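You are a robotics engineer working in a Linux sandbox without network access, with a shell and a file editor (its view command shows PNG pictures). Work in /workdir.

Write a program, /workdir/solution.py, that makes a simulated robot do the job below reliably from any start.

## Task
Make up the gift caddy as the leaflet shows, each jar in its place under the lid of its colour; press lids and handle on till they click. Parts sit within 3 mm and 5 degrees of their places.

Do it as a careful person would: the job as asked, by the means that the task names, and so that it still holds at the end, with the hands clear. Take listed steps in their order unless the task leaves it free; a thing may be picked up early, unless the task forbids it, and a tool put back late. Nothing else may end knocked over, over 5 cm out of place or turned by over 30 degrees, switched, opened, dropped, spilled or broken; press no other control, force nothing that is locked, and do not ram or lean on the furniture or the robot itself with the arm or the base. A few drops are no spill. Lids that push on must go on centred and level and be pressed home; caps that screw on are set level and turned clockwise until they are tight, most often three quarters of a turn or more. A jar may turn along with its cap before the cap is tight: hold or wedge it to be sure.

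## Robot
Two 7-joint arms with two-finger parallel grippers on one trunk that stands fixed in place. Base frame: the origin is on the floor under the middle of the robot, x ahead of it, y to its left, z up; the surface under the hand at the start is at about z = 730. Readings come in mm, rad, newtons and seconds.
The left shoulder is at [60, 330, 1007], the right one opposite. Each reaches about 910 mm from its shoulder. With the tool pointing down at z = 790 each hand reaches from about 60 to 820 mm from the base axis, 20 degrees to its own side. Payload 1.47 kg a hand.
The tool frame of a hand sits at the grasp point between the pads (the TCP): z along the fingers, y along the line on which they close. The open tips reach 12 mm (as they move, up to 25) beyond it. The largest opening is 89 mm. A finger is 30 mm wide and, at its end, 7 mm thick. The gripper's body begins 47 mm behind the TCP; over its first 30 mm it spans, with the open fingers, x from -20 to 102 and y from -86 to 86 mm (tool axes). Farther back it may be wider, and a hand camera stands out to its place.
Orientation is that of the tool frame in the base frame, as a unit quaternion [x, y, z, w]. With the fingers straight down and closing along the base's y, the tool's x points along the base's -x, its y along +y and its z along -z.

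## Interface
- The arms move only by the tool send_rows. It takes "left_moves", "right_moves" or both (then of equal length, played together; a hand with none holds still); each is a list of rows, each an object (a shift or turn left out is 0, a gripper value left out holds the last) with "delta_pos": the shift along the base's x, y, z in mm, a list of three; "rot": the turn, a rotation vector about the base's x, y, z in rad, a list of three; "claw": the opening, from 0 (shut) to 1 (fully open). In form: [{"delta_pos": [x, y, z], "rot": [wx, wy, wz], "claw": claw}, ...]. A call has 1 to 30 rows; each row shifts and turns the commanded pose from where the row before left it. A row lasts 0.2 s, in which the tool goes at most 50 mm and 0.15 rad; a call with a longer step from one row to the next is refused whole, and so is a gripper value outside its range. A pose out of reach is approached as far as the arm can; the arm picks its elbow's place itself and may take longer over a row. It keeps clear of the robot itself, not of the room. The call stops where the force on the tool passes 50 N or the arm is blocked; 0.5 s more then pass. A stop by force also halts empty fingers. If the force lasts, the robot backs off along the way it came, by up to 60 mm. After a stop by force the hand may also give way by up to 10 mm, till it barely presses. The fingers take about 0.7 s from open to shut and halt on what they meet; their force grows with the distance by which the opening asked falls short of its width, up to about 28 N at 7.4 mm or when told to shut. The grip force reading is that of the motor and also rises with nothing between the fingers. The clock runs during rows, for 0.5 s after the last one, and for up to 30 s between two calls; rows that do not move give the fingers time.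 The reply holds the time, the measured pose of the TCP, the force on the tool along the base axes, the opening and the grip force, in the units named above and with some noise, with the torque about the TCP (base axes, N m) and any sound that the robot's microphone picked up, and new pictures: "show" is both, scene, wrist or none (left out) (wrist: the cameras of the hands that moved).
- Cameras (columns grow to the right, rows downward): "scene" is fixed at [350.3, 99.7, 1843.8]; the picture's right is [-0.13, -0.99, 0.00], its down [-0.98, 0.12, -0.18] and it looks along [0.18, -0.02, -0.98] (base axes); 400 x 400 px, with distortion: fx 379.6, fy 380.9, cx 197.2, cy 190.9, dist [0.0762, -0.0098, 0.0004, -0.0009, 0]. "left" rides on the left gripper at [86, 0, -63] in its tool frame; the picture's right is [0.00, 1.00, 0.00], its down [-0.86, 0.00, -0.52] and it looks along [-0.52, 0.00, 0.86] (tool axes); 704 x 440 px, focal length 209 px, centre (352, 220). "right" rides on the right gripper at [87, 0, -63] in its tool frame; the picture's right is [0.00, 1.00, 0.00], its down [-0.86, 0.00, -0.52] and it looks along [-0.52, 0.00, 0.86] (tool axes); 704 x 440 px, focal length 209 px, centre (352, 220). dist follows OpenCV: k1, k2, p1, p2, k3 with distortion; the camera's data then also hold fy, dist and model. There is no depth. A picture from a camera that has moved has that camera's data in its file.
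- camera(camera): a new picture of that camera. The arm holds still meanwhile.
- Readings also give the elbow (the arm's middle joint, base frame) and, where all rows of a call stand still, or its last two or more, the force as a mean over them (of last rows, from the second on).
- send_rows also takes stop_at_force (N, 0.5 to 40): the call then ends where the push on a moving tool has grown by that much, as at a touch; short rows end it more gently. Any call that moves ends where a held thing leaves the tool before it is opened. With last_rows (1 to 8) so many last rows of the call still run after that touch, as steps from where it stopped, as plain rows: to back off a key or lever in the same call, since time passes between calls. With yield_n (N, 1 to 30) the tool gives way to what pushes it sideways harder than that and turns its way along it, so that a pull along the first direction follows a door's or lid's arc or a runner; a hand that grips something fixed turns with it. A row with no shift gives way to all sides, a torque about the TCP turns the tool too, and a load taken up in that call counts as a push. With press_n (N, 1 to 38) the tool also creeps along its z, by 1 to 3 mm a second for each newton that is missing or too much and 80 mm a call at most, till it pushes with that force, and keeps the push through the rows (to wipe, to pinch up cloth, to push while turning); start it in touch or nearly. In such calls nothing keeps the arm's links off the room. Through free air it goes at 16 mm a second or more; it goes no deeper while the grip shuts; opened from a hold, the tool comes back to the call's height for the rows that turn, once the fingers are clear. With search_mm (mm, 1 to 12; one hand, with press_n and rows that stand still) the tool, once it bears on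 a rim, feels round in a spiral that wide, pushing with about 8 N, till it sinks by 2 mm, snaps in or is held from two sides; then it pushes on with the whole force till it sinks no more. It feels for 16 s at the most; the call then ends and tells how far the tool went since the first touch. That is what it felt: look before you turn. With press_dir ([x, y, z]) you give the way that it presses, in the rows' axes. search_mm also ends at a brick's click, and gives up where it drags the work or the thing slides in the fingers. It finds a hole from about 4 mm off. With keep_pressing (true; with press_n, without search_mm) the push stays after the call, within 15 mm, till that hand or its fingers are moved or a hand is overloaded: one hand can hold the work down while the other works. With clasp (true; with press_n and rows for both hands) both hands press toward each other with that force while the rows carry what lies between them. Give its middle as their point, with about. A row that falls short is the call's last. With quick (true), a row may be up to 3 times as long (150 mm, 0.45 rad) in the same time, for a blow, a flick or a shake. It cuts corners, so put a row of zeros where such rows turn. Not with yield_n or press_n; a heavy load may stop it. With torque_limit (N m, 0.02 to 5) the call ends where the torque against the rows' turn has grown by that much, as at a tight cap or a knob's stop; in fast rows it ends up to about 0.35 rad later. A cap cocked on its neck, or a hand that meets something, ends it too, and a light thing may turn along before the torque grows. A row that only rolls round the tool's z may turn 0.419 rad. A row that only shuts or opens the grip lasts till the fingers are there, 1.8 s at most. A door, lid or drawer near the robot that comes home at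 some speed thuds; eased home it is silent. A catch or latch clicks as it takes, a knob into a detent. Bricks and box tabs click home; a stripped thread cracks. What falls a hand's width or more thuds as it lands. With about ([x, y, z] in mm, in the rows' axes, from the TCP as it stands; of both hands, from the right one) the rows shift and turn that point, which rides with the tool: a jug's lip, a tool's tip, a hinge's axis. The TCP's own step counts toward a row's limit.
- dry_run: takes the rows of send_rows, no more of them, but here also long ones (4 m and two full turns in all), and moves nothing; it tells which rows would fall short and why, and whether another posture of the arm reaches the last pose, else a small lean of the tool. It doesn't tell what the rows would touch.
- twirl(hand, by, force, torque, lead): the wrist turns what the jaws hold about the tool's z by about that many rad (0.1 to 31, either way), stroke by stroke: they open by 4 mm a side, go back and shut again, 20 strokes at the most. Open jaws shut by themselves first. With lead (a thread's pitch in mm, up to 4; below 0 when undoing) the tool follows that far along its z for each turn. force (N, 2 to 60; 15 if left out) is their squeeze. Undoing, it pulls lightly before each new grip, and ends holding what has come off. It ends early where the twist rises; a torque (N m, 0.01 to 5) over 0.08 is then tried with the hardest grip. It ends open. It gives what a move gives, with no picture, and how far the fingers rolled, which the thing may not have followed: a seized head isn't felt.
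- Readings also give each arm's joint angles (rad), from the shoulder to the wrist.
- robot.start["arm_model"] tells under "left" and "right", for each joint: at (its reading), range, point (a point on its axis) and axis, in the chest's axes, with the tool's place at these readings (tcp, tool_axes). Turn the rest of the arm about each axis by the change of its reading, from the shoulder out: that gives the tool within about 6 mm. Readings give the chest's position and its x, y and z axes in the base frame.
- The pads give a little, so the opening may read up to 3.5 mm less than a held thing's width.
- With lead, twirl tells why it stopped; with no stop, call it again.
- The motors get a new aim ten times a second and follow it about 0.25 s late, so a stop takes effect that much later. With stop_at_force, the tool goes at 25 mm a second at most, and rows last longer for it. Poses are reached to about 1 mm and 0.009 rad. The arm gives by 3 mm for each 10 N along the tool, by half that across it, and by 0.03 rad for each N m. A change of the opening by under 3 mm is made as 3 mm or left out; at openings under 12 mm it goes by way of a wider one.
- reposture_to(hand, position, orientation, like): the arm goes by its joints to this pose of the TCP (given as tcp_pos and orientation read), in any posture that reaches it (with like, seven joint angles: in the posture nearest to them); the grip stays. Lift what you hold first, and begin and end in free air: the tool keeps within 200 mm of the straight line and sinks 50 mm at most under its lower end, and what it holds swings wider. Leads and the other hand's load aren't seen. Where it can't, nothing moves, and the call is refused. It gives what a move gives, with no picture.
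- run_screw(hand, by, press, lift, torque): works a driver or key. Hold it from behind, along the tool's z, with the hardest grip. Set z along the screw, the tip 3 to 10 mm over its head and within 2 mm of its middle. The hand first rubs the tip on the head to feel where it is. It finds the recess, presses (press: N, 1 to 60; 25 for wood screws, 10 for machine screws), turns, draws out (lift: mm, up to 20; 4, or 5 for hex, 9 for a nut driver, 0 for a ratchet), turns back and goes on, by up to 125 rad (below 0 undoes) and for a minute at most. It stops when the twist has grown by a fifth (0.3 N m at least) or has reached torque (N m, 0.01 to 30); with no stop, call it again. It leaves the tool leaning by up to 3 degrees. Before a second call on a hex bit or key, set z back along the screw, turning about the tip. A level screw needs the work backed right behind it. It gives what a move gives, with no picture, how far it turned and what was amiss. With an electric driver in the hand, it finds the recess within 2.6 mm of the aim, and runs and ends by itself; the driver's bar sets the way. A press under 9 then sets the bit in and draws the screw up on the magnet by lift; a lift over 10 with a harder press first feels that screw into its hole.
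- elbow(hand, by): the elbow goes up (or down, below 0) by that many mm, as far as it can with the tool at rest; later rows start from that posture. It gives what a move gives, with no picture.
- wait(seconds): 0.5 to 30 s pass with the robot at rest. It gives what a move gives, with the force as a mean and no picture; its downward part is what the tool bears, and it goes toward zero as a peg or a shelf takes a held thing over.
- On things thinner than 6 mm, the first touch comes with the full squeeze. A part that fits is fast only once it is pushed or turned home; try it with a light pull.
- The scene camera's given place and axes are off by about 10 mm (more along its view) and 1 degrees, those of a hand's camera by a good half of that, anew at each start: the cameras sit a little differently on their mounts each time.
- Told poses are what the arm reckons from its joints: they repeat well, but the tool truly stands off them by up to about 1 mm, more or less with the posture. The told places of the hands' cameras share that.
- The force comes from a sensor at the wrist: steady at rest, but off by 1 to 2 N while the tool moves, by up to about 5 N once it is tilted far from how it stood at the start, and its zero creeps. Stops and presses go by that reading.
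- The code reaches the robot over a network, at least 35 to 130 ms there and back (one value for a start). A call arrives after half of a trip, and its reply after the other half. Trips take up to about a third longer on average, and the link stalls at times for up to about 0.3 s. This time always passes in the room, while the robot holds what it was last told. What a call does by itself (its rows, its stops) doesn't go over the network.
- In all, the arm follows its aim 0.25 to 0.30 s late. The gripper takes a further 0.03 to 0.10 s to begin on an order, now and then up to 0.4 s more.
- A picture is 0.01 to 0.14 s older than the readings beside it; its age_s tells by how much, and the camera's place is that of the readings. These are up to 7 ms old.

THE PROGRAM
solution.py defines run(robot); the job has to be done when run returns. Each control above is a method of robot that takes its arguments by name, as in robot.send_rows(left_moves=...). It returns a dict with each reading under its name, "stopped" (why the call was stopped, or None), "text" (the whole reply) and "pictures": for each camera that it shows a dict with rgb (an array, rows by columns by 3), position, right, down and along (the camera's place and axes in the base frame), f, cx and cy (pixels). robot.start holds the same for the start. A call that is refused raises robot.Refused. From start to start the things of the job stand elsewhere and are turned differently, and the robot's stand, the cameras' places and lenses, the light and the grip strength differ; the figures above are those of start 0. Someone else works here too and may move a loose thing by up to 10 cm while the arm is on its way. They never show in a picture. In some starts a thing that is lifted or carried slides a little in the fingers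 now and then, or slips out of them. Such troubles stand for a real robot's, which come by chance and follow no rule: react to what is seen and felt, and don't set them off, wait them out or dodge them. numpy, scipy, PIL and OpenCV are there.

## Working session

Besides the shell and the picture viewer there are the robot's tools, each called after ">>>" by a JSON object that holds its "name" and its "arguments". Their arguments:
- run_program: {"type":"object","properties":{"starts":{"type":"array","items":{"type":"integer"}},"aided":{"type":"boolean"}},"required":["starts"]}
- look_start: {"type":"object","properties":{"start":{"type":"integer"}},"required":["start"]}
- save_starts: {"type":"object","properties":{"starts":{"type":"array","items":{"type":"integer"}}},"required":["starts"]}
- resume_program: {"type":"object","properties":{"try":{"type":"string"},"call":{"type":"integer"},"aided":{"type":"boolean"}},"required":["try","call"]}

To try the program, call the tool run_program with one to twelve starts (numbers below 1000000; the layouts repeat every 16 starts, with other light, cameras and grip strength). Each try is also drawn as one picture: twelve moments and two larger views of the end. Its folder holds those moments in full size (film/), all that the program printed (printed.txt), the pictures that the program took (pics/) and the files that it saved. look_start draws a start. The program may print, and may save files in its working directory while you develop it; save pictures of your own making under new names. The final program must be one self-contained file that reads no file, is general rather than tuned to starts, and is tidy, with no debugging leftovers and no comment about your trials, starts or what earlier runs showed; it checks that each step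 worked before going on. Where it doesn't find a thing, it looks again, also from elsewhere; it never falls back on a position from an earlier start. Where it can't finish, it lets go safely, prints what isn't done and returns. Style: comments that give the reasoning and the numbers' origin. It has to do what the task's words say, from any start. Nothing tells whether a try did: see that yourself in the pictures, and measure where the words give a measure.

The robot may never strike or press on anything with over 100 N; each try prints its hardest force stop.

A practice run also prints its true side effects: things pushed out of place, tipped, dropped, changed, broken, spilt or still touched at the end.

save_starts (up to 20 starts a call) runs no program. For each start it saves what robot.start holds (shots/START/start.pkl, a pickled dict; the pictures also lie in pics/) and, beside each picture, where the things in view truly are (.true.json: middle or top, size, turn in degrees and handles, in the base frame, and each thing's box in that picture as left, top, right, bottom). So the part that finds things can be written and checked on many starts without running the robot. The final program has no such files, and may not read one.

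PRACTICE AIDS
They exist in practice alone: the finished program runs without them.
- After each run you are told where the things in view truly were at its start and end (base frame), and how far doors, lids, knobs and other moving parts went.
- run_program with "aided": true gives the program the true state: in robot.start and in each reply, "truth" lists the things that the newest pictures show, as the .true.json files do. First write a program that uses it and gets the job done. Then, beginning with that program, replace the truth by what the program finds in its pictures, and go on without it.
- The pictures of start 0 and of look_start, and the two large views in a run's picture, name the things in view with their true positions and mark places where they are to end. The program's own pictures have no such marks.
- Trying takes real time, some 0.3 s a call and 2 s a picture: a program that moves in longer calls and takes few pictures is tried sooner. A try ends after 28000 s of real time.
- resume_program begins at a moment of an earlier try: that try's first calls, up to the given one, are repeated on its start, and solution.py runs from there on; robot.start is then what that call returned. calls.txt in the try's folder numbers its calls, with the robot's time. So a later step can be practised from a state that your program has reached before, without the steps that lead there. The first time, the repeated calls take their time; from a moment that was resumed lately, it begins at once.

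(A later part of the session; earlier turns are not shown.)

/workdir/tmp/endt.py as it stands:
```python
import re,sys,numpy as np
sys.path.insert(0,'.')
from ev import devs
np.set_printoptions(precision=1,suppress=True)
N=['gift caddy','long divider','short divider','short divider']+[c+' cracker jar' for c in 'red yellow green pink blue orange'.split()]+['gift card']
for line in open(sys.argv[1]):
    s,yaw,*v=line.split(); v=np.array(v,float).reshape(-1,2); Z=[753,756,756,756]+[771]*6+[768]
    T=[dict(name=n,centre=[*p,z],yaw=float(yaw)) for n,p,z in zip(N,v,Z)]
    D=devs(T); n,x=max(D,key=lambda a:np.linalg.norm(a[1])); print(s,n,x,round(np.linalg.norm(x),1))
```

>>> {"name": "run_program", "arguments": {"starts": [82,83,84,85,86,87,88,89,90,91,92,93]}}

```text
start 82: the program ran to its end; ended at 635 s after 275 calls; force stops 0; side effects: none; picture: runs/040_start82/film.png
truly, at the start (base frame, mm): gift caddy middle [728.0, 65.0, 753.0], turned 77.0 degrees; long divider middle [590.0, 30.0, 754.0], turned -90.0 degrees; short divider middle [510.0, 30.0, 754.0], turned -90.0 degrees; short divider middle [550.0, 30.0, 754.0], turned -90.0 degrees; red cracker jar middle [442.0, 281.0, 765.0], turned 153.0 degrees; yellow cracker jar middle [681.0, 279.0, 765.0], turned 38.0 degrees; green cracker jar middle [388.0, 385.0, 765.0], turned 70.0 degrees; pink cracker jar middle [383.0, 114.0, 765.0], turned 168.0 degrees; blue cracker jar middle [567.0, 217.0, 765.0], turned 82.0 degrees; orange cracker jar middle [567.0, 388.0, 765.0], turned 28.0 degrees; gift card middle [810.0, 275.0, 768.0], turned -90.0 degrees; red jar lid middle [620.0, -411.0, 737.0], turned -90.0 degrees; yellow jar lid middle [348.0, -103.0, 737.0], turned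 -143.0 degrees; green jar lid middle [724.0, -396.0, 737.0], turned -96.0 degrees; pink jar lid middle [840.0, -275.0, 737.0], turned -7.0 degrees; blue jar lid middle [801.0, -164.0, 737.0], turned 121.0 degrees
truly, at the end (base frame, mm): gift caddy middle [701.0, 70.0, 753.0], turned -98.0 degrees; long divider middle [705.0, 69.0, 756.0], turned -98.0 degrees; short divider middle [701.0, 34.0, 756.0], turned -8.0 degrees; short divider middle [710.0, 105.0, 756.0], turned -8.0 degrees; red cracker jar middle [751.0, 135.0, 771.0], turned 153.0 degrees; yellow cracker jar middle [740.0, 63.0, 771.0], turned -7.0 degrees; green cracker jar middle [731.0, -8.0, 771.0], turned 70.0 degrees; pink cracker jar middle [680.0, 145.0, 771.0], turned 179.0 degrees; blue cracker jar middle [669.0, 73.0, 771.0], turned 36.0 degrees; orange cracker jar middle [659.0, 3.0, 771.0], turned -17.0 degrees; gift card middle [810.0, 275.0, 768.0], turned -90.0 degrees; red jar lid middle [550.0, -10.0, 743.0], turned 12.0 degrees; yellow jar lid middle [348.0, -103.0, 737.0], turned -143.0 degrees; green jar lid middle [724.0, -396.0, 737.0], turned -96.0 degrees; pink jar lid middle [840.0, -275.0, 737.0], turned -7.0 degrees; blue jar lid middle [801.0, -164.0, 737.0], turned 121.0 degrees
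Trying again: the pink jar slipped out of the fingers.
Trying again: the red lid slipped out of the fingers.
Stopped: no hand can take the red lid to its place. Not in place: red lid, yellow lid, green lid, pink lid, blue lid, orange lid, card, handle.

start 83: the program ran to its end; ended at 736 s after 366 calls; force stops 0; side effects: none; picture: runs/040_start83/film.png
truly, at the start (base frame, mm): gift caddy middle [713.0, 96.0, 753.0], turned -91.0 degrees; long divider middle [590.0, 80.0, 754.0], turned -90.0 degrees; short divider middle [510.0, 80.0, 754.0], turned -90.0 degrees; short divider middle [550.0, 80.0, 754.0], turned -90.0 degrees; red cracker jar middle [891.0, 326.0, 765.0], turned 104.0 degrees; yellow cracker jar middle [447.0, 117.0, 765.0], turned -30.0 degrees; green cracker jar middle [578.0, 252.0, 765.0], turned -165.0 degrees; pink cracker jar middle [475.0, 241.0, 765.0], turned -175.0 degrees; blue cracker jar middle [713.0, 400.0, 765.0], turned -92.0 degrees; orange cracker jar middle [486.0, 381.0, 765.0], turned -46.0 degrees; gift card middle [810.0, 325.0, 768.0], turned -90.0 degrees; red jar lid middle [353.0, -148.0, 737.0], turned 5.0 degrees; yellow jar lid middle [455.0, -99.0, 737.0], turned -161.0 degrees; green jar lid middle [428.0, 24.0, 737.0], turned -127.0 degrees; pink jar lid middle [640.0, -353.0, 737.0], turned -21.0 degrees; blue jar lid middle [614.0, -119.0, 737.0], turned -86.0 degrees
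truly, at the end (base frame, mm): gift caddy middle [707.0, 98.0, 753.0], turned -92.0 degrees; long divider middle [712.0, 98.0, 756.0], turned -92.0 degrees; short divider middle [711.0, 62.0, 756.0], turned 179.0 degrees; short divider middle [713.0, 134.0, 756.0], turned -2.0 degrees; red cracker jar middle [749.0, 169.0, 771.0], turned 104.0 degrees; yellow cracker jar middle [747.0, 97.0, 771.0], turned -46.0 degrees; green cracker jar middle [746.0, 24.0, 771.0], turned 166.0 degrees; pink cracker jar middle [678.0, 171.0, 771.0], turned -175.0 degrees; blue cracker jar middle [677.0, 98.0, 771.0], turned -137.0 degrees; orange cracker jar middle [674.0, 28.0, 771.0], turned -92.0 degrees; gift card middle [632.0, 100.0, 768.0], turned -92.0 degrees; red jar lid middle [749.0, 169.0, 803.0], turned 20.0 degrees; yellow jar lid middle [747.0, 97.0, 803.0], turned -161.0 degrees; green jar lid middle [746.0, 24.0, 803.0], turned -126.0 degrees; pink jar lid middle [678.0, 171.0, 803.0], turned 99.0 degrees; blue jar lid middle [677.0, 98.0, 803.0], turned -87.0 degrees
Trying again: the second short divider doesn't go into its slot.

start 84: the program ran to its end; ended at 794 s after 409 calls; force stops 0; side effects: none; picture: runs/040_start84/film.png
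truly, at the start (base frame, mm): gift caddy middle [720.0, 28.0, 753.0], turned -90.0 degrees; long divider middle [590.0, 30.0, 754.0], turned -90.0 degrees; short divider middle [510.0, 30.0, 754.0], turned -90.0 degrees; short divider middle [550.0, 30.0, 754.0], turned -90.0 degrees; red cracker jar middle [747.0, 245.0, 765.0], turned 90.0 degrees; yellow cracker jar middle [650.0, 224.0, 765.0], turned -166.0 degrees; green cracker jar middle [694.0, 361.0, 765.0], turned 23.0 degrees; pink cracker jar middle [420.0, 126.0, 765.0], turned -140.0 degrees; blue cracker jar middle [603.0, 333.0, 765.0], turned 117.0 degrees; orange cracker jar middle [457.0, 234.0, 765.0], turned 142.0 degrees; gift card middle [810.0, 275.0, 768.0], turned -90.0 degrees; red jar lid middle [429.0, 14.0, 737.0], turned 160.0 degrees; yellow jar lid middle [760.0, -206.0, 737.0], turned -22.0 degrees; green jar lid middle [516.0, -142.0, 737.0], turned -119.0 degrees; pink jar lid middle [341.0, -133.0, 737.0], turned -175.0 degrees; blue jar lid middle [672.0, -172.0, 737.0], turned 78.0 degrees
truly, at the end (base frame, mm): gift caddy middle [717.0, 28.0, 753.0], turned -91.0 degrees; long divider middle [721.0, 28.0, 756.0], turned -91.0 degrees; short divider middle [721.0, -8.0, 756.0], turned 179.0 degrees; short divider middle [722.0, 64.0, 756.0], turned -1.0 degrees; red cracker jar middle [757.0, 100.0, 771.0], turned 89.0 degrees; yellow cracker jar middle [756.0, 28.0, 771.0], turned 166.0 degrees; green cracker jar middle [756.0, -45.0, 771.0], turned -22.0 degrees; pink cracker jar middle [685.0, 100.0, 771.0], turned -140.0 degrees; blue cracker jar middle [685.0, 30.0, 771.0], turned 72.0 degrees; orange cracker jar middle [683.0, -44.0, 771.0], turned 144.0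 degrees; gift card middle [642.0, 31.0, 768.0], turned -91.0 degrees; red jar lid middle [757.0, 100.0, 803.0], turned 145.0 degrees; yellow jar lid middle [756.0, 28.0, 803.0], turned 8.0 degrees; green jar lid middle [756.0, -45.0, 803.0], turned -105.0 degrees; pink jar lid middle [685.0, 100.0, 803.0], turned -155.0 degrees; blue jar lid middle [685.0, 30.0, 803.0], turned 106.0 degrees
Trying again: the second short divider slipped out of the fingers.

start 85: the program ran to its end; ended at 811 s after 420 calls; force stops 0; side effects: none; picture: runs/040_start85/film.png
truly, at the start (base frame, mm): gift caddy middle [716.0, 76.0, 753.0], turned -89.0 degrees; long divider middle [590.0, 80.0, 754.0], turned -90.0 degrees; short divider middle [510.0, 80.0, 754.0], turned -90.0 degrees; short divider middle [550.0, 80.0, 754.0], turned -90.0 degrees; red cracker jar middle [858.0, 431.0, 765.0], turned -74.0 degrees; yellow cracker jar middle [725.0, 421.0, 765.0], turned -144.0 degrees; green cracker jar middle [386.0, 355.0, 765.0], turned -164.0 degrees; pink cracker jar middle [629.0, 298.0, 765.0], turned -15.0 degrees; blue cracker jar middle [539.0, 262.0, 765.0], turned 118.0 degrees; orange cracker jar middle [520.0, 437.0, 765.0], turned -63.0 degrees; gift card middle [810.0, 325.0, 768.0], turned -90.0 degrees; red jar lid middle [408.0, -163.0, 737.0], turned -160.0 degrees; yellow jar lid middle [433.0, 27.0, 737.0], turned 90.0 degrees; green jar lid middle [694.0, -107.0, 737.0], turned 178.0 degrees; pink jar lid middle [592.0, -122.0, 737.0], turned -103.0 degrees; blue jar lid middle [874.0, -142.0, 737.0], turned 26.0 degrees
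truly, at the end (base frame, mm): gift caddy middle [714.0, 77.0, 753.0], turned -89.0 degrees; long divider middle [719.0, 77.0, 756.0], turned -89.0 degrees; short divider middle [719.0, 41.0, 756.0], turned 1.0 degrees; short divider middle [719.0, 113.0, 756.0], turned 1.0 degrees; red cracker jar middle [754.0, 149.0, 771.0], turned -104.0 degrees; yellow cracker jar middle [755.0, 78.0, 771.0], turned 140.0 degrees; green cracker jar middle [757.0, 7.0, 771.0], turned -149.0 degrees; pink cracker jar middle [682.0, 148.0, 771.0], turned -30.0 degrees; blue cracker jar middle [683.0, 77.0, 771.0], turned 88.0 degrees; orange cracker jar middle [684.0, 5.0, 771.0], turned -124.0 degrees; gift card middle [640.0, 76.0, 768.0], turned -89.0 degrees; red jar lid middle [754.0, 149.0, 803.0], turned -160.0 degrees; yellow jar lid middle [755.0, 78.0, 803.0], turned 90.0 degrees; green jar lid middle [757.0, 7.0, 803.0], turned -166.0 degrees; pink jar lid middle [682.0, 148.0, 803.0], turned -101.0 degrees; blue jar lid middle [683.0, 77.0, 803.0], turned 71.0 degrees

start 86: the program ran to its end; ended at 757 s after 387 calls; force stops 0; side effects: none; picture: runs/040_start86/film.png
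truly, at the start (base frame, mm): gift caddy middle [735.0, 73.0, 753.0], turned -101.0 degrees; long divider middle [590.0, 80.0, 754.0], turned -90.0 degrees; short divider middle [510.0, 80.0, 754.0], turned -90.0 degrees; short divider middle [550.0, 80.0, 754.0], turned -90.0 degrees; red cracker jar middle [744.0, 431.0, 765.0], turned 136.0 degrees; yellow cracker jar middle [444.0, 419.0, 765.0], turned -30.0 degrees; green cracker jar middle [928.0, 368.0, 765.0], turned -70.0 degrees; pink cracker jar middle [446.0, 277.0, 765.0], turned 62.0 degrees; blue cracker jar middle [685.0, 289.0, 765.0], turned -120.0 degrees; orange cracker jar middle [538.0, 451.0, 765.0], turned -163.0 degrees; gift card middle [810.0, 325.0, 768.0], turned -90.0 degrees; red jar lid middle [723.0, -157.0, 737.0], turned 45.0 degrees; yellow jar lid middle [359.0, -149.0, 737.0], turned -102.0 degrees; green jar lid middle [381.0, 89.0, 737.0], turned -79.0 degrees; pink jar lid middle [499.0, -214.0, 737.0], turned 156.0 degrees; blue jar lid middle [593.0, -172.0, 737.0], turned 49.0 degrees
truly, at the end (base frame, mm): gift caddy middle [735.0, 72.0, 753.0], turned -102.0 degrees; long divider middle [739.0, 72.0, 756.0], turned -101.0 degrees; short divider middle [732.0, 36.0, 756.0], turned -12.0 degrees; short divider middle [746.0, 106.0, 756.0], turned -11.0 degrees; red cracker jar middle [789.0, 135.0, 771.0], turned 152.0 degrees; yellow cracker jar middle [775.0, 65.0, 771.0], turned -76.0 degrees; green cracker jar middle [760.0, -6.0, 771.0], turned -55.0 degrees; pink cracker jar middle [718.0, 149.0, 771.0], turned 62.0 degrees; blue cracker jar middle [703.0, 78.0, 771.0], turned -179.0 degrees; orange cracker jar middle [689.0, 7.0, 771.0], turned 136.0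 degrees; gift card middle [662.0, 87.0, 768.0], turned -101.0 degrees; red jar lid middle [789.0, 135.0, 803.0], turned 46.0 degrees; yellow jar lid middle [775.0, 65.0, 803.0], turned -102.0 degrees; green jar lid middle [760.0, -6.0, 803.0], turned -94.0 degrees; pink jar lid middle [718.0, 149.0, 803.0], turned 140.0 degrees; blue jar lid middle [703.0, 78.0, 803.0], turned 35.0 degrees
Trying again: the green lid has been moved.

start 87: the program ran to its end; ended at 744 s after 376 calls; force stops 0; side effects: none; picture: runs/040_start87/film.png
truly, at the start (base frame, mm): gift caddy middle [700.0, 83.0, 753.0], turned -96.0 degrees; long divider middle [590.0, 80.0, 754.0], turned -90.0 degrees; short divider middle [510.0, 80.0, 754.0], turned -90.0 degrees; short divider middle [550.0, 80.0, 754.0], turned -90.0 degrees; red cracker jar middle [864.0, 458.0, 765.0], turned 160.0 degrees; yellow cracker jar middle [541.0, 260.0, 765.0], turned -174.0 degrees; green cracker jar middle [680.0, 339.0, 765.0], turned -125.0 degrees; pink cracker jar middle [400.0, 126.0, 765.0], turned 169.0 degrees; blue cracker jar middle [571.0, 351.0, 765.0], turned -151.0 degrees; orange cracker jar middle [454.0, 290.0, 765.0], turned 171.0 degrees; gift card middle [810.0, 325.0, 768.0], turned -90.0 degrees; red jar lid middle [399.0, -79.0, 737.0], turned -95.0 degrees; yellow jar lid middle [457.0, -198.0, 737.0], turned 22.0 degrees; green jar lid middle [505.0, -98.0, 737.0], turned 51.0 degrees; pink jar lid middle [806.0, -129.0, 737.0], turned 115.0 degrees; blue jar lid middle [716.0, -106.0, 737.0], turned -94.0 degrees
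truly, at the end (base frame, mm): gift caddy middle [696.0, 86.0, 753.0], turned -95.0 degrees; long divider middle [700.0, 85.0, 756.0], turned -95.0 degrees; short divider middle [697.0, 50.0, 756.0], turned -5.0 degrees; short divider middle [704.0, 121.0, 756.0], turned -6.0 degrees; red cracker jar middle [742.0, 153.0, 771.0], turned 129.0 degrees; yellow cracker jar middle [737.0, 81.0, 771.0], turned 156.0 degrees; green cracker jar middle [730.0, 11.0, 771.0], turned -168.0 degrees; pink cracker jar middle [671.0, 160.0, 771.0], turned -175.0 degrees; blue cracker jar middle [665.0, 90.0, 771.0], turned 164.0 degrees; orange cracker jar middle [658.0, 18.0, 771.0], turned 155.0 degrees; gift card middle [622.0, 93.0, 768.0], turned -95.0 degrees; red jar lid middle [742.0, 153.0, 803.0], turned -67.0 degrees; yellow jar lid middle [737.0, 81.0, 803.0], turned 23.0 degrees; green jar lid middle [730.0, 11.0, 803.0], turned 56.0 degrees; pink jar lid middle [671.0, 160.0, 803.0], turned 146.0 degrees; blue jar lid middle [665.0, 90.0, 803.0], turned -94.0 degrees
Trying again: the pink lid caught on the jar's rim.

start 88: the program ran to its end; ended at 717 s after 388 calls; force stops 0; side effects: none; picture: runs/040_start88/film.png
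truly, at the start (base frame, mm): gift caddy middle [734.0, 100.0, 753.0], turned -92.0 degrees; long divider middle [590.0, 80.0, 754.0], turned -90.0 degrees; short divider middle [510.0, 80.0, 754.0], turned -90.0 degrees; short divider middle [550.0, 80.0, 754.0], turned -90.0 degrees; red cracker jar middle [889.0, 402.0, 765.0], turned -137.0 degrees; yellow cracker jar middle [399.0, 158.0, 765.0], turned 164.0 degrees; green cracker jar middle [631.0, 436.0, 765.0], turned -26.0 degrees; pink cracker jar middle [572.0, 254.0, 765.0], turned 169.0 degrees; blue cracker jar middle [461.0, 344.0, 765.0], turned 160.0 degrees; orange cracker jar middle [680.0, 310.0, 765.0], turned -126.0 degrees; gift card middle [810.0, 325.0, 768.0], turned -90.0 degrees; red jar lid middle [517.0, -90.0, 737.0], turned 31.0 degrees; yellow jar lid middle [636.0, -184.0, 737.0], turned -102.0 degrees; green jar lid middle [721.0, -169.0, 737.0], turned 91.0 degrees; pink jar lid middle [395.0, 27.0, 737.0], turned -55.0 degrees; blue jar lid middle [817.0, -145.0, 737.0], turned 59.0 degrees
truly, at the end (base frame, mm): gift caddy middle [731.0, 103.0, 753.0], turned -92.0 degrees; long divider middle [735.0, 103.0, 756.0], turned -92.0 degrees; short divider middle [734.0, 67.0, 756.0], turned -2.0 degrees; short divider middle [737.0, 139.0, 756.0], turned -3.0 degrees; red cracker jar middle [774.0, 174.0, 771.0], turned -152.0 degrees; yellow cracker jar middle [770.0, 102.0, 771.0], turned 168.0 degrees; green cracker jar middle [768.0, 30.0, 771.0], turned -86.0 degrees; pink cracker jar middle [702.0, 176.0, 771.0], turned 169.0 degrees; blue cracker jar middle [700.0, 106.0, 771.0], turned 115.0 degrees; orange cracker jar middle [696.0, 33.0, 771.0], turned -171.0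 degrees; gift card middle [657.0, 106.0, 768.0], turned -92.0 degrees; red jar lid middle [774.0, 174.0, 803.0], turned 61.0 degrees; yellow jar lid middle [770.0, 102.0, 803.0], turned -102.0 degrees; green jar lid middle [768.0, 30.0, 803.0], turned 107.0 degrees; pink jar lid middle [702.0, 176.0, 803.0], turned -55.0 degrees; blue jar lid middle [700.0, 106.0, 803.0], turned 88.0 degrees
Trying again: the green jar has been moved.

start 89: the program ran to its end; ended at 720 s after 387 calls; force stops 0; side effects: none; picture: runs/040_start89/film.png
truly, at the start (base frame, mm): gift caddy middle [737.0, 179.0, 753.0], turned -97.0 degrees; long divider middle [590.0, 180.0, 754.0], turned -90.0 degrees; short divider middle [510.0, 180.0, 754.0], turned -90.0 degrees; short divider middle [550.0, 180.0, 754.0], turned -90.0 degrees; red cracker jar middle [397.0, 261.0, 765.0], turned 0.0 degrees; yellow cracker jar middle [710.0, 534.0, 765.0], turned 124.0 degrees; green cracker jar middle [859.0, 512.0, 765.0], turned 79.0 degrees; pink cracker jar middle [577.0, 481.0, 765.0], turned 89.0 degrees; blue cracker jar middle [520.0, 363.0, 765.0], turned -21.0 degrees; orange cracker jar middle [689.0, 382.0, 765.0], turned -6.0 degrees; gift card middle [810.0, 425.0, 768.0], turned -90.0 degrees; red jar lid middle [563.0, -35.0, 737.0], turned 126.0 degrees; yellow jar lid middle [827.0, -58.0, 737.0], turned 18.0 degrees; green jar lid middle [537.0, 58.0, 737.0], turned -107.0 degrees; pink jar lid middle [370.0, 106.0, 737.0], turned 13.0 degrees; blue jar lid middle [695.0, -24.0, 737.0], turned -94.0 degrees
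truly, at the end (base frame, mm): gift caddy middle [733.0, 183.0, 753.0], turned -97.0 degrees; long divider middle [737.0, 182.0, 756.0], turned -97.0 degrees; short divider middle [733.0, 147.0, 756.0], turned -6.0 degrees; short divider middle [742.0, 218.0, 756.0], turned -7.0 degrees; red cracker jar middle [782.0, 250.0, 771.0], turned 29.0 degrees; yellow cracker jar middle [774.0, 177.0, 771.0], turned 57.0 degrees; green cracker jar middle [765.0, 106.0, 771.0], turned 79.0 degrees; pink cracker jar middle [710.0, 258.0, 771.0], turned 72.0 degrees; blue cracker jar middle [703.0, 187.0, 771.0], turned -67.0 degrees; orange cracker jar middle [693.0, 115.0, 771.0], turned -51.0 degrees; gift card middle [659.0, 192.0, 768.0], turned -97.0 degrees; red jar lid middle [782.0, 250.0, 803.0], turned 156.0 degrees; yellow jar lid middle [774.0, 177.0, 803.0], turned 78.0 degrees; green jar lid middle [765.0, 106.0, 803.0], turned -107.0 degrees; pink jar lid middle [710.0, 258.0, 803.0], turned 10.0 degrees; blue jar lid middle [703.0, 187.0, 803.0], turned -96.0 degrees
Trying again: the yellow lid caught on the jar's rim.

start 90: the program ran to its end; ended at 774 s after 400 calls; force stops 0; side effects: none; picture: runs/040_start90/film.png
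truly, at the start (base frame, mm): gift caddy middle [716.0, 80.0, 753.0], turned -90.0 degrees; long divider middle [590.0, 80.0, 754.0], turned -90.0 degrees; short divider middle [510.0, 80.0, 754.0], turned -90.0 degrees; short divider middle [550.0, 80.0, 754.0], turned -90.0 degrees; red cracker jar middle [738.0, 269.0, 765.0], turned -142.0 degrees; yellow cracker jar middle [705.0, 433.0, 765.0], turned -54.0 degrees; green cracker jar middle [882.0, 439.0, 765.0], turned 31.0 degrees; pink cracker jar middle [548.0, 372.0, 765.0], turned 120.0 degrees; blue cracker jar middle [451.0, 433.0, 765.0], turned 26.0 degrees; orange cracker jar middle [382.0, 155.0, 765.0], turned 13.0 degrees; gift card middle [810.0, 325.0, 768.0], turned -90.0 degrees; red jar lid middle [407.0, -86.0, 737.0], turned -165.0 degrees; yellow jar lid middle [753.0, -154.0, 737.0], turned 104.0 degrees; green jar lid middle [434.0, 6.0, 737.0], turned -84.0 degrees; pink jar lid middle [655.0, -119.0, 737.0], turned -88.0 degrees; blue jar lid middle [555.0, -162.0, 737.0], turned -159.0 degrees
truly, at the end (base frame, mm): gift caddy middle [714.0, 83.0, 753.0], turned -90.0 degrees; long divider middle [718.0, 83.0, 756.0], turned -90.0 degrees; short divider middle [718.0, 48.0, 756.0], turned 0.0 degrees; short divider middle [718.0, 119.0, 756.0], turned 0.0 degrees; red cracker jar middle [755.0, 154.0, 771.0], turned -157.0 degrees; yellow cracker jar middle [754.0, 84.0, 771.0], turned -101.0 degrees; green cracker jar middle [754.0, 11.0, 771.0], turned 30.0 degrees; pink cracker jar middle [683.0, 155.0, 771.0], turned 106.0 degrees; blue cracker jar middle [683.0, 84.0, 771.0], turned -34.0 degrees; orange cracker jar middle [682.0, 11.0, 771.0], turned -2.0 degrees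; gift card middle [638.0, 83.0, 768.0], turned -90.0 degrees; red jar lid middle [755.0, 154.0, 803.0], turned -166.0 degrees; yellow jar lid middle [754.0, 84.0, 803.0], turned 133.0 degrees; green jar lid middle [754.0, 11.0, 803.0], turned -84.0 degrees; pink jar lid middle [683.0, 155.0, 803.0], turned -73.0 degrees; blue jar lid middle [683.0, 84.0, 803.0], turned -158.0 degrees
Trying again: the red jar has been moved.

start 91: the program ran to its end; ended at 837 s after 406 calls; force stops 0; side effects: none; picture: runs/040_start91/film.png
truly, at the start (base frame, mm): gift caddy middle [725.0, 120.0, 753.0], turned -80.0 degrees; long divider middle [590.0, 130.0, 754.0], turned -90.0 degrees; short divider middle [510.0, 130.0, 754.0], turned -90.0 degrees; short divider middle [550.0, 130.0, 754.0], turned -90.0 degrees; red cracker jar middle [553.0, 287.0, 765.0], turned 68.0 degrees; yellow cracker jar middle [423.0, 244.0, 765.0], turned 3.0 degrees; green cracker jar middle [787.0, 517.0, 765.0], turned 150.0 degrees; pink cracker jar middle [604.0, 466.0, 765.0], turned 106.0 degrees; blue cracker jar middle [563.0, 382.0, 765.0], turned -111.0 degrees; orange cracker jar middle [382.0, 350.0, 765.0], turned -29.0 degrees; gift card middle [810.0, 375.0, 768.0], turned -90.0 degrees; red jar lid middle [561.0, -161.0, 737.0], turned -93.0 degrees; yellow jar lid middle [564.0, -70.0, 737.0], turned 153.0 degrees; green jar lid middle [378.0, -108.0, 737.0], turned -171.0 degrees; pink jar lid middle [419.0, 106.0, 737.0], turned 166.0 degrees; blue jar lid middle [843.0, -92.0, 737.0], turned 175.0 degrees
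truly, at the end (base frame, mm): gift caddy middle [708.0, 125.0, 753.0], turned -99.0 degrees; long divider middle [712.0, 124.0, 756.0], turned -99.0 degrees; short divider middle [708.0, 89.0, 756.0], turned -9.0 degrees; short divider middle [718.0, 159.0, 756.0], turned -9.0 degrees; red cracker jar middle [760.0, 189.0, 771.0], turned 67.0 degrees; yellow cracker jar middle [747.0, 117.0, 771.0], turned -42.0 degrees; green cracker jar middle [737.0, 48.0, 771.0], turned 135.0 degrees; pink cracker jar middle [688.0, 201.0, 771.0], turned 76.0 degrees; blue cracker jar middle [677.0, 131.0, 771.0], turned -94.0 degrees; orange cracker jar middle [666.0, 60.0, 771.0], turned -89.0 degrees; gift card middle [635.0, 136.0, 768.0], turned -99.0 degrees; red jar lid middle [760.0, 189.0, 803.0], turned -82.0 degrees; yellow jar lid middle [747.0, 117.0, 803.0], turned 138.0 degrees; green jar lid middle [737.0, 48.0, 803.0], turned -171.0 degrees; pink jar lid middle [688.0, 201.0, 803.0], turned -179.0 degrees; blue jar lid middle [677.0, 131.0, 803.0], turned -156.0 degrees
Trying again: the caddy has been moved.
Trying again: the caddy slipped out of the fingers.

start 92: the program ran to its end; ended at 733 s after 378 calls; force stops 0; side effects: none; picture: runs/040_start92/film.png
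truly, at the start (base frame, mm): gift caddy middle [733.0, 85.0, 753.0], turned -96.0 degrees; long divider middle [590.0, 80.0, 754.0], turned -90.0 degrees; short divider middle [510.0, 80.0, 754.0], turned -90.0 degrees; short divider middle [550.0, 80.0, 754.0], turned -90.0 degrees; red cracker jar middle [712.0, 303.0, 765.0], turned -167.0 degrees; yellow cracker jar middle [450.0, 312.0, 765.0], turned -145.0 degrees; green cracker jar middle [784.0, 411.0, 765.0], turned 126.0 degrees; pink cracker jar middle [530.0, 210.0, 765.0], turned 67.0 degrees; blue cracker jar middle [574.0, 298.0, 765.0], turned -85.0 degrees; orange cracker jar middle [621.0, 405.0, 765.0], turned -119.0 degrees; gift card middle [810.0, 325.0, 768.0], turned -90.0 degrees; red jar lid middle [372.0, 31.0, 737.0], turned 52.0 degrees; yellow jar lid middle [737.0, -133.0, 737.0], turned 112.0 degrees; green jar lid middle [563.0, -89.0, 737.0], turned -108.0 degrees; pink jar lid middle [433.0, -116.0, 737.0], turned -53.0 degrees; blue jar lid middle [645.0, -146.0, 737.0], turned -91.0 degrees
truly, at the end (base frame, mm): gift caddy middle [731.0, 86.0, 753.0], turned -95.0 degrees; long divider middle [735.0, 85.0, 756.0], turned -96.0 degrees; short divider middle [731.0, 49.0, 756.0], turned -5.0 degrees; short divider middle [739.0, 120.0, 756.0], turned -5.0 degrees; red cracker jar middle [777.0, 153.0, 771.0], turned 178.0 degrees; yellow cracker jar middle [771.0, 82.0, 771.0], turned 171.0 degrees; green cracker jar middle [764.0, 11.0, 771.0], turned 97.0 degrees; pink cracker jar middle [706.0, 159.0, 771.0], turned 66.0 degrees; blue cracker jar middle [700.0, 91.0, 771.0], turned -131.0 degrees; orange cracker jar middle [692.0, 17.0, 771.0], turned -164.0 degrees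; gift card middle [657.0, 92.0, 768.0], turned -95.0 degrees; red jar lid middle [777.0, 153.0, 803.0], turned 53.0 degrees; yellow jar lid middle [771.0, 82.0, 803.0], turned 142.0 degrees; green jar lid middle [764.0, 11.0, 803.0], turned -108.0 degrees; pink jar lid middle [706.0, 159.0, 803.0], turned -52.0 degrees; blue jar lid middle [700.0, 91.0, 803.0], turned -91.0 degrees
Trying again: the yellow jar slipped out of the fingers.

start 93: the program ran to its end; ended at 806 s after 425 calls; force stops 0; side effects: none; picture: runs/040_start93/film.png
truly, at the start (base frame, mm): gift caddy middle [738.0, 155.0, 753.0], turned -97.0 degrees; long divider middle [590.0, 130.0, 754.0], turned -90.0 degrees; short divider middle [510.0, 130.0, 754.0], turned -90.0 degrees; short divider middle [550.0, 130.0, 754.0], turned -90.0 degrees; red cracker jar middle [746.0, 390.0, 765.0], turned -150.0 degrees; yellow cracker jar middle [653.0, 508.0, 765.0], turned -56.0 degrees; green cracker jar middle [893.0, 452.0, 765.0], turned 14.0 degrees; pink cracker jar middle [495.0, 448.0, 765.0], turned 44.0 degrees; blue cracker jar middle [658.0, 350.0, 765.0], turned 74.0 degrees; orange cracker jar middle [452.0, 248.0, 765.0], turned -175.0 degrees; gift card middle [810.0, 375.0, 768.0], turned -90.0 degrees; red jar lid middle [717.0, -40.0, 737.0], turned 14.0 degrees; yellow jar lid middle [783.0, -158.0, 737.0], turned 165.0 degrees; green jar lid middle [612.0, -153.0, 737.0], turned -109.0 degrees; pink jar lid middle [386.0, -52.0, 737.0], turned 114.0 degrees; blue jar lid middle [600.0, -311.0, 737.0], turned -88.0 degrees
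truly, at the end (base frame, mm): gift caddy middle [736.0, 158.0, 753.0], turned -98.0 degrees; long divider middle [740.0, 157.0, 756.0], turned -98.0 degrees; short divider middle [736.0, 122.0, 756.0], turned -7.0 degrees; short divider middle [745.0, 192.0, 756.0], turned -8.0 degrees; red cracker jar middle [786.0, 224.0, 771.0], turned -151.0 degrees; yellow cracker jar middle [776.0, 154.0, 771.0], turned -57.0 degrees; green cracker jar middle [766.0, 81.0, 771.0], turned 44.0 degrees; pink cracker jar middle [715.0, 233.0, 771.0], turned 28.0 degrees; blue cracker jar middle [705.0, 161.0, 771.0], turned 19.0 degrees; orange cracker jar middle [695.0, 91.0, 771.0], turned -131.0 degrees; gift card middle [662.0, 168.0, 768.0], turned -97.0 degrees; red jar lid middle [786.0, 224.0, 803.0], turned 43.0 degrees; yellow jar lid middle [776.0, 154.0, 803.0], turned -151.0 degrees; green jar lid middle [766.0, 81.0, 803.0], turned -80.0 degrees; pink jar lid middle [715.0, 233.0, 803.0], turned 112.0 degrees; blue jar lid middle [705.0, 161.0, 803.0], turned -13.0 degrees
Trying again: the orange lid slipped out of the fingers.
```

```bash
cd /workdir && cat > tmp/e040.txt <<'EOF'
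83 -92 707 98 712 98 711 62 713 134 749 169 747 97 746 24 678 171 677 98 674 28 632 100
84 -91 717 28 721 28 721 -8 722 64 757 100 756 28 756 -45 685 100 685 30 683 -44 642 31
85 -89 714 77 719 77 719 41 719 113 754 149 755 78 757 7 682 148 683 77 684 5 640 76
86 -102 735 72 739 72 732 36 746 106 789 135 775 65 760 -6 718 149 703 78 689 7 662 87
87 -95 696 86 700 85 697 50 704 121 742 153 737 81 730 11 671 160 665 90 658 18 622 93
88 -92 731 103 735 103 734 67 737 139 774 174 770 102 768 30 702 176 700 106 696 33 657 106
89 -97 733 183 737 182 733 147 742 218 782 250 774 177 765 106 710 258 703 187 693 115 659 192
90 -90 714 83 718 83 718 48 718 119 755 154 754 84 754 11 683 155 683 84 682 11 638 83
91 -99 708 125 712 124 708 89 718 159 760 189 747 117 737 48 688 201 677 131 666 60 635 136
92 -95 731 86 735 85 731 49 739 120 777 153 771 82 764 11 706 159 700 91 692 17 657 92
93 -98 736 158 740 157 736 122 745 192 786 224 776 154 766 81 715 233 705 161 695 91 662 168
EOF
python tmp/endt.py tmp/e040.txt; tail -n 32 runs/040_start82/calls.txt | awk '{printf "%s:%s%s ", $1,$2,substr($4,1,1)}'; echo; python - <<'EOF'
import cv2,numpy as np,glob
P=sorted(glob.glob('runs/040_start82/pics/*.png'))[-9:]
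T=[]
for p in P:
    im=cv2.resize(cv2.imread(p),(528,330)); cv2.putText(im,p.split('/')[-1],(5,20),0,0.7,(0,255,255),2); T.append(im)
cv2.imwrite('tmp/m.png',np.vstack([np.hstack(T[i:i+3]) for i in range(0,9,3)]))
EOF
grep -n "RACK\|LID\b\|LIDS\|LID_" src/35_kit.py src/65_things.py src/75_table.py src/80_planning.py
```

```text
83 bluj [ 1.5 -0.8  0. ] 1.7
84 gifc [-1.   1.8  0. ] 2.1
85 grej [1.4 1.3 0. ] 1.9
86 yelj [0.1 1.1 0. ] 1.1
87 yelj [ 0.8 -1.2  0. ] 1.4
88 bluj [0.4 1.7 0. ] 1.7
89 yelj [ 0.9 -1.   0. ] 1.4
90 gifc [-2.  -0.4  0. ] 2.0
91 yelj [-0.7 -1.7  0. ] 1.9
92 bluj [0.2 2.  0. ] 2.0
93 yelj [-0.3  1.4  0. ] 1.4
244:541.4s 245:543.2r 246:544.2s 247:546.6r 248:547.6s 249:549.7r 250:550.7s 251:554.5r 252:555.5s 253:558.8r 254:559.8s 255:562.1r 256:563.1s 257:582.4r 258:583.4s 259:586.0r 260:587.0s 261:588.7s 262:592.9r 263:594.0s 264:595.0s 265:606.4r 266:609.7r 267:611.9s 268:612.9s 269:615.6r 270:616.6s 271:618.6s 272:622.9r 273:624.0s 274:625.0s 275:635.0r 
src/35_kit.py:32:RACK_POSTS = 12.0
src/35_kit.py:33:RACK = Shape([box((-65, 65), (-55, 55), (-STAND_FLOOR, 0))]
src/35_kit.py:34:             + [box((s * 40, s * 62), (-52, 52), (0, RACK_POSTS)) for s in (1, -1)],
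src/35_kit.py:36:RACK_SLOTS = (LONG_DIVIDER, pose((0, 40, 0))), (SHORT_DIVIDER, pose()), (SHORT_DIVIDER, pose((0, -40, 0)))
src/35_kit.py:64:CRACKERS = cylinder(16, 57, 58).coat(4, [2])    # where its filling is seen from above, either way up
src/35_kit.py:67:LID_HEIGHT = 14.0
src/35_kit.py:68:LID = Shape([cylinder(28.2, 0, 13)], [circle(28.8, 12.8, spacing=2), circle(28.3, 0)])
src/65_things.py:82:LIDS = Kind(LID, (12.8,), 58, (80, 68), pinches([0], [2], ROUND_TILTS, 58),
src/65_things.py:83:            ANY_WAY, paint=cylinder(28.5, 0, LID_HEIGHT).coat(4), steepest=100,
src/65_things.py:84:            sign=hollow_sign, flip=swung(X, 180, LID_HEIGHT / 2 * UP))
src/65_things.py:127:can_fall(LIDS, spin(X, 180), LID_HEIGHT, pinches([0], [2], (0, 30, 46, 58, -25), 58), turns=ANY_WAY,
src/65_things.py:128:         righted=[turn @ LID.resting(spin(Y, -90), 0.8) for turn in ANY_WAY[8:17]])
src/75_table.py:7:LID_HOME = 60.0         # a closed lid's underside above the jar's
src/75_table.py:8:LIDS_TOP = FLOOR + LID_HOME + LID_HEIGHT
src/75_table.py:46:        self.lids = [Thing(f"{jar.colour} lid", LIDS, raised(jar.seat, LID_HOME), jar.colour) for jar in self.jars]
src/75_table.py:114:        filled = sum((shape.moved(slot) for shape, slot in RACK_SLOTS), RACK)
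src/75_table.py:116:        for divider, (shape, slot) in zip(self.dividers, RACK_SLOTS):
src/75_table.py:119:        self.fixtures = RACK.at(rack) + HANDLE_STAND.at(self.handle.pose)
src/75_table.py:206:            if mismatch(tint_at(CRACKERS, cell, views, self.solids(jar)), jar.colour) < 1:
src/75_table.py:239:                levels = [0, STAND_FLOOR + RACK_POSTS] * (thing in self.dividers)
```

View /workdir/tmp/m.png

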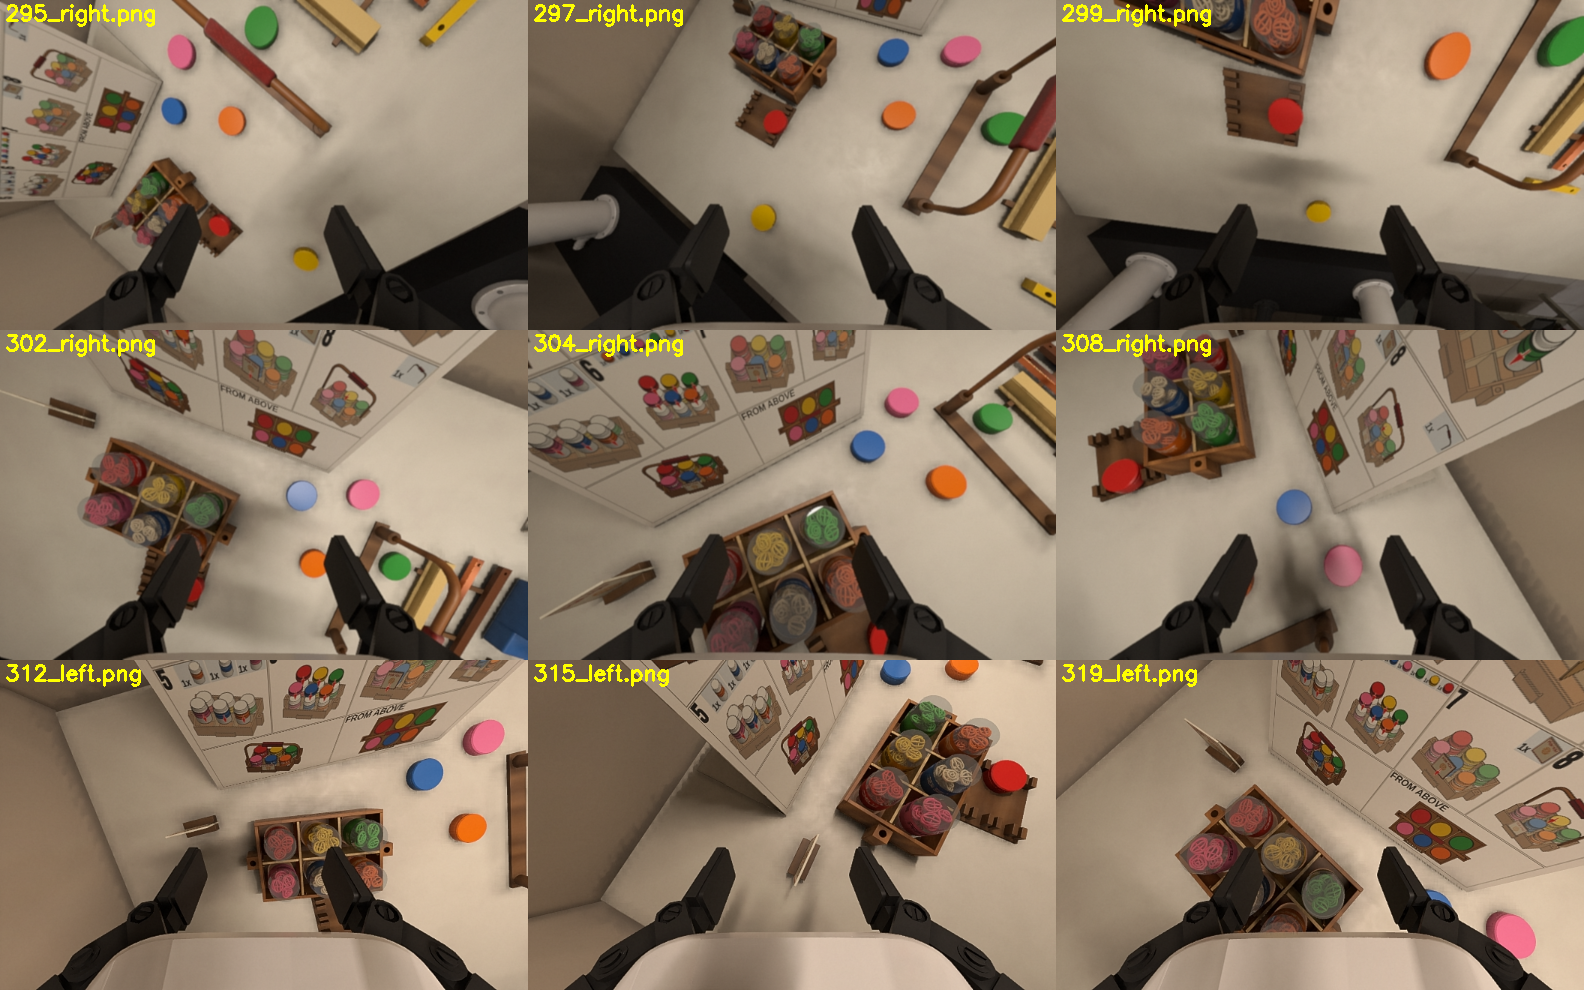

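```bash
cd /workdir && sed -n 150,300p src/75_table.py; sed -n 26,38p src/35_kit.py; sed -n 1,60p src/65_things.py
```

```text
        return T @ local, support

    def refit(self, thing, views, spans):
        """Corrects a thing's pose from new views, and tells whether they bear it out."""
        T, support = self.fitted(thing, views, spans)
        dbg(f"  fit {thing.name}: {support:.2f}", (T - thing.pose)[:3, 3], np.degrees(turn_between(thing.pose, T)), truth=(thing, T))
        # Faint edges, such as a clear jar's from above, will do if they are just where expected.
        seen = support > (FAINT if np.linalg.norm((T - thing.pose)[:3, 3]) < 2 else thing.kind.sure)
        if seen:
            thing.put(T, thing.parent)
        return seen

    def has_room(self, shape, T, *but):
        """Whether a shape at T rests on something and is a thing of its own, not some known thing
        seen again: a clear jar's foot looks much like a lid, and the caddy's wall like a divider."""
        points = carry(T, shape.skin[:, :3])
        gaps = np.min([solid.distance(points) for solid in self.solids(*but)], axis=0)
        height = points[:, 2].min() - TABLE
        # A divider is only 4 mm thick, and may lie face to face with something.
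        apart = np.percentile(gaps, 75) > 3 if shape in (LONG_DIVIDER, SHORT_DIVIDER) else np.median(gaps) > 5
        return apart and height > -12 and min(gaps.min(), height) < 10

    def sightings(self, thing, views, guesses, spans, astray):
        """Support and pose for those guesses at a thing that the views bear out."""
        def possible(T):
            tint = thing.colour and tint_at(kind.paint, T, views, kind.shape.at(T) + self.solids(thing))
            # In the caddy's shade a divider takes on the dark wood's hue.
            return ((not thing.colour or mismatch(tint, thing.colour) < 1 + 0.25 * (thing in self.dividers))
                    and self.has_room(kind.shape, T, thing, *astray))

        for T in guesses:
            kind = thing.upright_kind.when(T)
            if possible(T):
                for _ in range(2):
                    frame = T @ pose(kind.shape.edges[:, :3].mean(axis=0))
                    frame = frame if spans is TUMBLING else pose(frame[:3, 3])
                    T, support = self.fitted(thing, views, spans, frame, T, kind)
                dbg("  candidate", thing.name, T[:3, 3], T[:3, 2], round(support, 2), truth=(thing, T))
                if support > SURE and possible(T):
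                    yield support, kind.right_way(T, views)

    def standing_still(self, thing, plan, astray):
        """The sightings of a thing that has only been moved."""
        kind = thing.upright_kind
        base = TABLE + STAND_FLOOR * (thing in (self.card, self.handle))
        guesses = plan.places_for(kind.shape, base, kind.levels, (0,) if kind.is_round else range(0, 180, 3), 40)
        if thing is self.card and thing.origin is not None:
            # Any straight edge looks like its top, but it can stand only in its stand or in the pocket.
            homes = thing.origin, self.caddy.pose @ thing.seat
            guesses = [T for T in guesses if any(np.linalg.norm((T - home)[:3, 3]) < 25 for home in homes)]
        return list(self.sightings(thing, plan.views, guesses, dict(x=6, y=6, yaw=4), astray))

    def in_cells(self, jar, views):
        """The sightings of a jar that has dropped into a free cell, either way up. The wood tinges
        its label there, so the crackers have to tell the colour."""
        for cell in (self.caddy.pose @ other.seat for other in self.jars if other is jar or not other.done):
            if mismatch(tint_at(CRACKERS, cell, views, self.solids(jar)), jar.colour) < 1:
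                for guess in (cell, cell @ swung(X, 180, JAR_HEIGHT / 2 * UP)):
                    T, support = self.fitted(jar, views, dict(x=7, y=7), cell, guess, JARS.when(guess))
                    dbg("  in cell", T[:3, 3], round(support, 2), truth=(jar, T))
                    if support > SURE:
                        yield support, T

    def tumbled(self, thing, plan, astray):
        """The sightings of a thing that may have fallen in any way. Those fits that are free to tilt
        count a little less, and less still where they leave some of the colour uncovered."""
        kind = thing.upright_kind
        outline = Silhouette(kind.paint, thing.colour, plan.views, self.solids(thing, *astray))
        # Shade and shine shift a hue by up to 30 degrees, and some crackers are as pale as the dividers.
        alike = [part for part in self.jars + self.lids + [self.handle]
                 if abs(COLOURS[part.colour][0] - COLOURS[thing.colour][0]) < 30]
        for part in alike + (self.dividers + self.jars) * (thing in self.dividers):
            if part is not thing:
                outline.discount(carry(part.pose, part.kind.shape.skin[:, :3]))
        for _ in range(3):
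            guesses = outline.search(plan.corner, plan.places[-1, -1])
            best, most = guesses[0], max(1e-6, outline.score(guesses[0]))
            dbg("  scores", best[:3, 3], np.round([100 * outline.score(T) / most for T in guesses]))
            # The colour doesn't tell up from down, nor where the handle's legs are.
            rolls = range(0, 360, 10) if thing is self.handle else (0, 180)
            guesses = [T @ swung(X, roll, outline.middle) for T in guesses[:12 // len(rolls) or 1] for roll in rolls]
            found = [(support - 1.08 + outline.score(T) / most, T)
                     for support, T in self.sightings(thing, plan.views, guesses, TUMBLING, astray)]
            # Most likely it rests squarely, on one of its ends or sides: on the table, or across the rack.
            if kind.is_round:
                turns = [np.eye(3), spin(X, 180)] + [spin(UP, yaw) @ spin(Y, 90) for yaw in range(0, 180, 30)]
                levels = [0]
            else:
                turns = [spin(UP, yaw_of(best)) @ spin(X, roll) for roll in range(0, 360, 90)]
                levels = [0, STAND_FLOOR + RACK_POSTS] * (thing in self.dividers)
            rests = [kind.shape.resting(axes, TABLE + level) for axes in turns for level in levels]
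            guesses = [shifted(T, carry(best - T, outline.middle) * (1, 1, 0)) for T in rests]
            spans = dict(x=10, y=10, yaw=15 if kind.is_round else 3)
            for support, T in self.sightings(thing, plan.views, guesses, spans, astray):
                if kind.is_round or clearance(carry(T, kind.shape.skin), self.solids(thing, *astray)) > -1.5:
                    found.append((support, T))
            if found:
                break
            outline.discount(carry(best, kind.paint[:, :3]))
        return found

    def locate(self, thing, plan, *astray):
        """The best sighting of a thing in a plan, in a list that is empty if there is none."""
        def weighed(merit, T):
            # Crackers show edges everywhere, but their saturation is about 0.3, a label's 0.5 and more.
            label = tint_at(JARS.paint, T, plan.views, JAR.at(T) + self.solids(thing)) if thing in self.jars else 1
            return merit * min(1, abs(label) / 0.5), T

        found = [] if thing in self.dividers else self.standing_still(thing, plan, astray)
        if thing in self.jars:
            found += self.in_cells(thing, plan.views)
        if thing.colour and not any(weighed(*seen)[0] > SURE + 0.15 for seen in found):
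            found += self.tumbled(thing, plan, astray)
        found = sorted(itertools.starmap(weighed, found), key=lambda seen: seen[0])
        dbg("  merits", thing.name, [round(float(merit), 2) for merit, _ in found[-5:]], truth=(thing, found[-1][1]) if found else None)
        return [(merit, T) for merit, T in found[-1:] if merit > 0]
    posts = [line((i, j, z[0]), (i, j, z[1])) for i in x for j in y]
    return Shape([box(x, y, z)], posts + [rectangle(x, y, level) for level in z])


LONG_DIVIDER = plate(210, 4, 40, (-36, 36))
SHORT_DIVIDER = plate(138, 4, 40, (0,), from_top=False)
RACK_POSTS = 12.0
RACK = Shape([box((-65, 65), (-55, 55), (-STAND_FLOOR, 0))]
             + [box((s * 40, s * 62), (-52, 52), (0, RACK_POSTS)) for s in (1, -1)],
             [rectangle((-65, 65), (-55, 55), -2)])
RACK_SLOTS = (LONG_DIVIDER, pose((0, 40, 0))), (SHORT_DIVIDER, pose()), (SHORT_DIVIDER, pose((0, -40, 0)))
CARD = plate(70, 3, 68)                         # printed on its -y face
CARD_STAND = block((-30, 30), (-12, 12), (-STAND_FLOOR, 14.5))


# ---------------------------------------------------------------- kinds of things

# A fit's support from which on a thing counts as seen, and that which will do just where it is expected.
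SURE, FAINT = 0.4, 0.25


@dataclasses.dataclass
class Kind:
    shape: Shape
    levels: tuple               # heights of the level edges by which it is searched for
    width: int                  # between the pads
    gaps: tuple = ()            # the opening to come with, and the one to let go with
    grasps: list = ()           # the tool's poses in its frame
    turns: list = (pose(),)     # the turns that leave it the same
    leans: list = (pose(),)     # how it may give way when it is gripped
    half: float = 0.0           # of a flat part: half its length
    paint: np.ndarray = None    # the patches that show its colour
    sure: float = SURE          # the support with which it counts as seen, also a little off its known place
    sign: object = None         # tells from the views if a pose is right, rather than that pose flipped
    flip: np.ndarray = None
    steepest: float = 42.0      # tilted by more degrees than this, it has fallen over
    fallen: "Kind" = None       # what it is when it has fallen over
    spare: "Kind" = None        # the same thing in another grip, for getting it out of a tight spot
    lies: np.ndarray = None     # of a fallen kind: its axes when it lies flat
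    rolls: tuple = (0, 180)     # of a fallen kind: the turns about its own z (degrees) that leave it the same
    righted: list = ()          # of a fallen round kind: the poses on the table to which one grip can turn it
    sink: float = 0.0           # how far the tips press on beyond the grasp, to feel the table

    @property
    def is_round(self):
        return len(self.turns) > 2

    @property
    def rests(self):
        """Some poses in which it can be set on the table as it is."""
        rest = pose() if self.lies is None else self.shape.resting(self.lies)
        return [rest] if self.is_round else [turn @ rest for turn in ANY_WAY[::3]]

    def when(self, T):
        """The kind that it is in this pose."""
        return self.fallen.when(T) if self.fallen and tilt_of(T) > self.steepest else self

    def as_gripped(self, T):
        """The poses that it may take as the pads close on it. A flat part that leans is straightened,
        and slides up between them by as much as its foot would sink."""
        ways = [T @ lean for lean in self.leans]
        if self.lies is None and not self.is_round and tilt_of(T) > 8:
            axis, pivot = unit(np.cross(T[:3, 2], UP)), carry(T, 0.75 * self.levels[0] * UP)
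            straightened = [swung(axis, share * min(tilt_of(T), 36), pivot) @ T for share in (0.5, 1)]
            ways += [way @ pose((T - way)[2, 3] / way[2, 2] * UP) for way in straightened]
        return ways

    def face_up(self, T):
        """Of the poses in which a fallen thing is the same, the one that its grasps are meant for."""
        if self.lies is None:
            return T
        return max((T @ standing(0, 0, 0, roll) for roll in self.rolls), key=lambda T: T[2, :3] @ self.lies[2])
```

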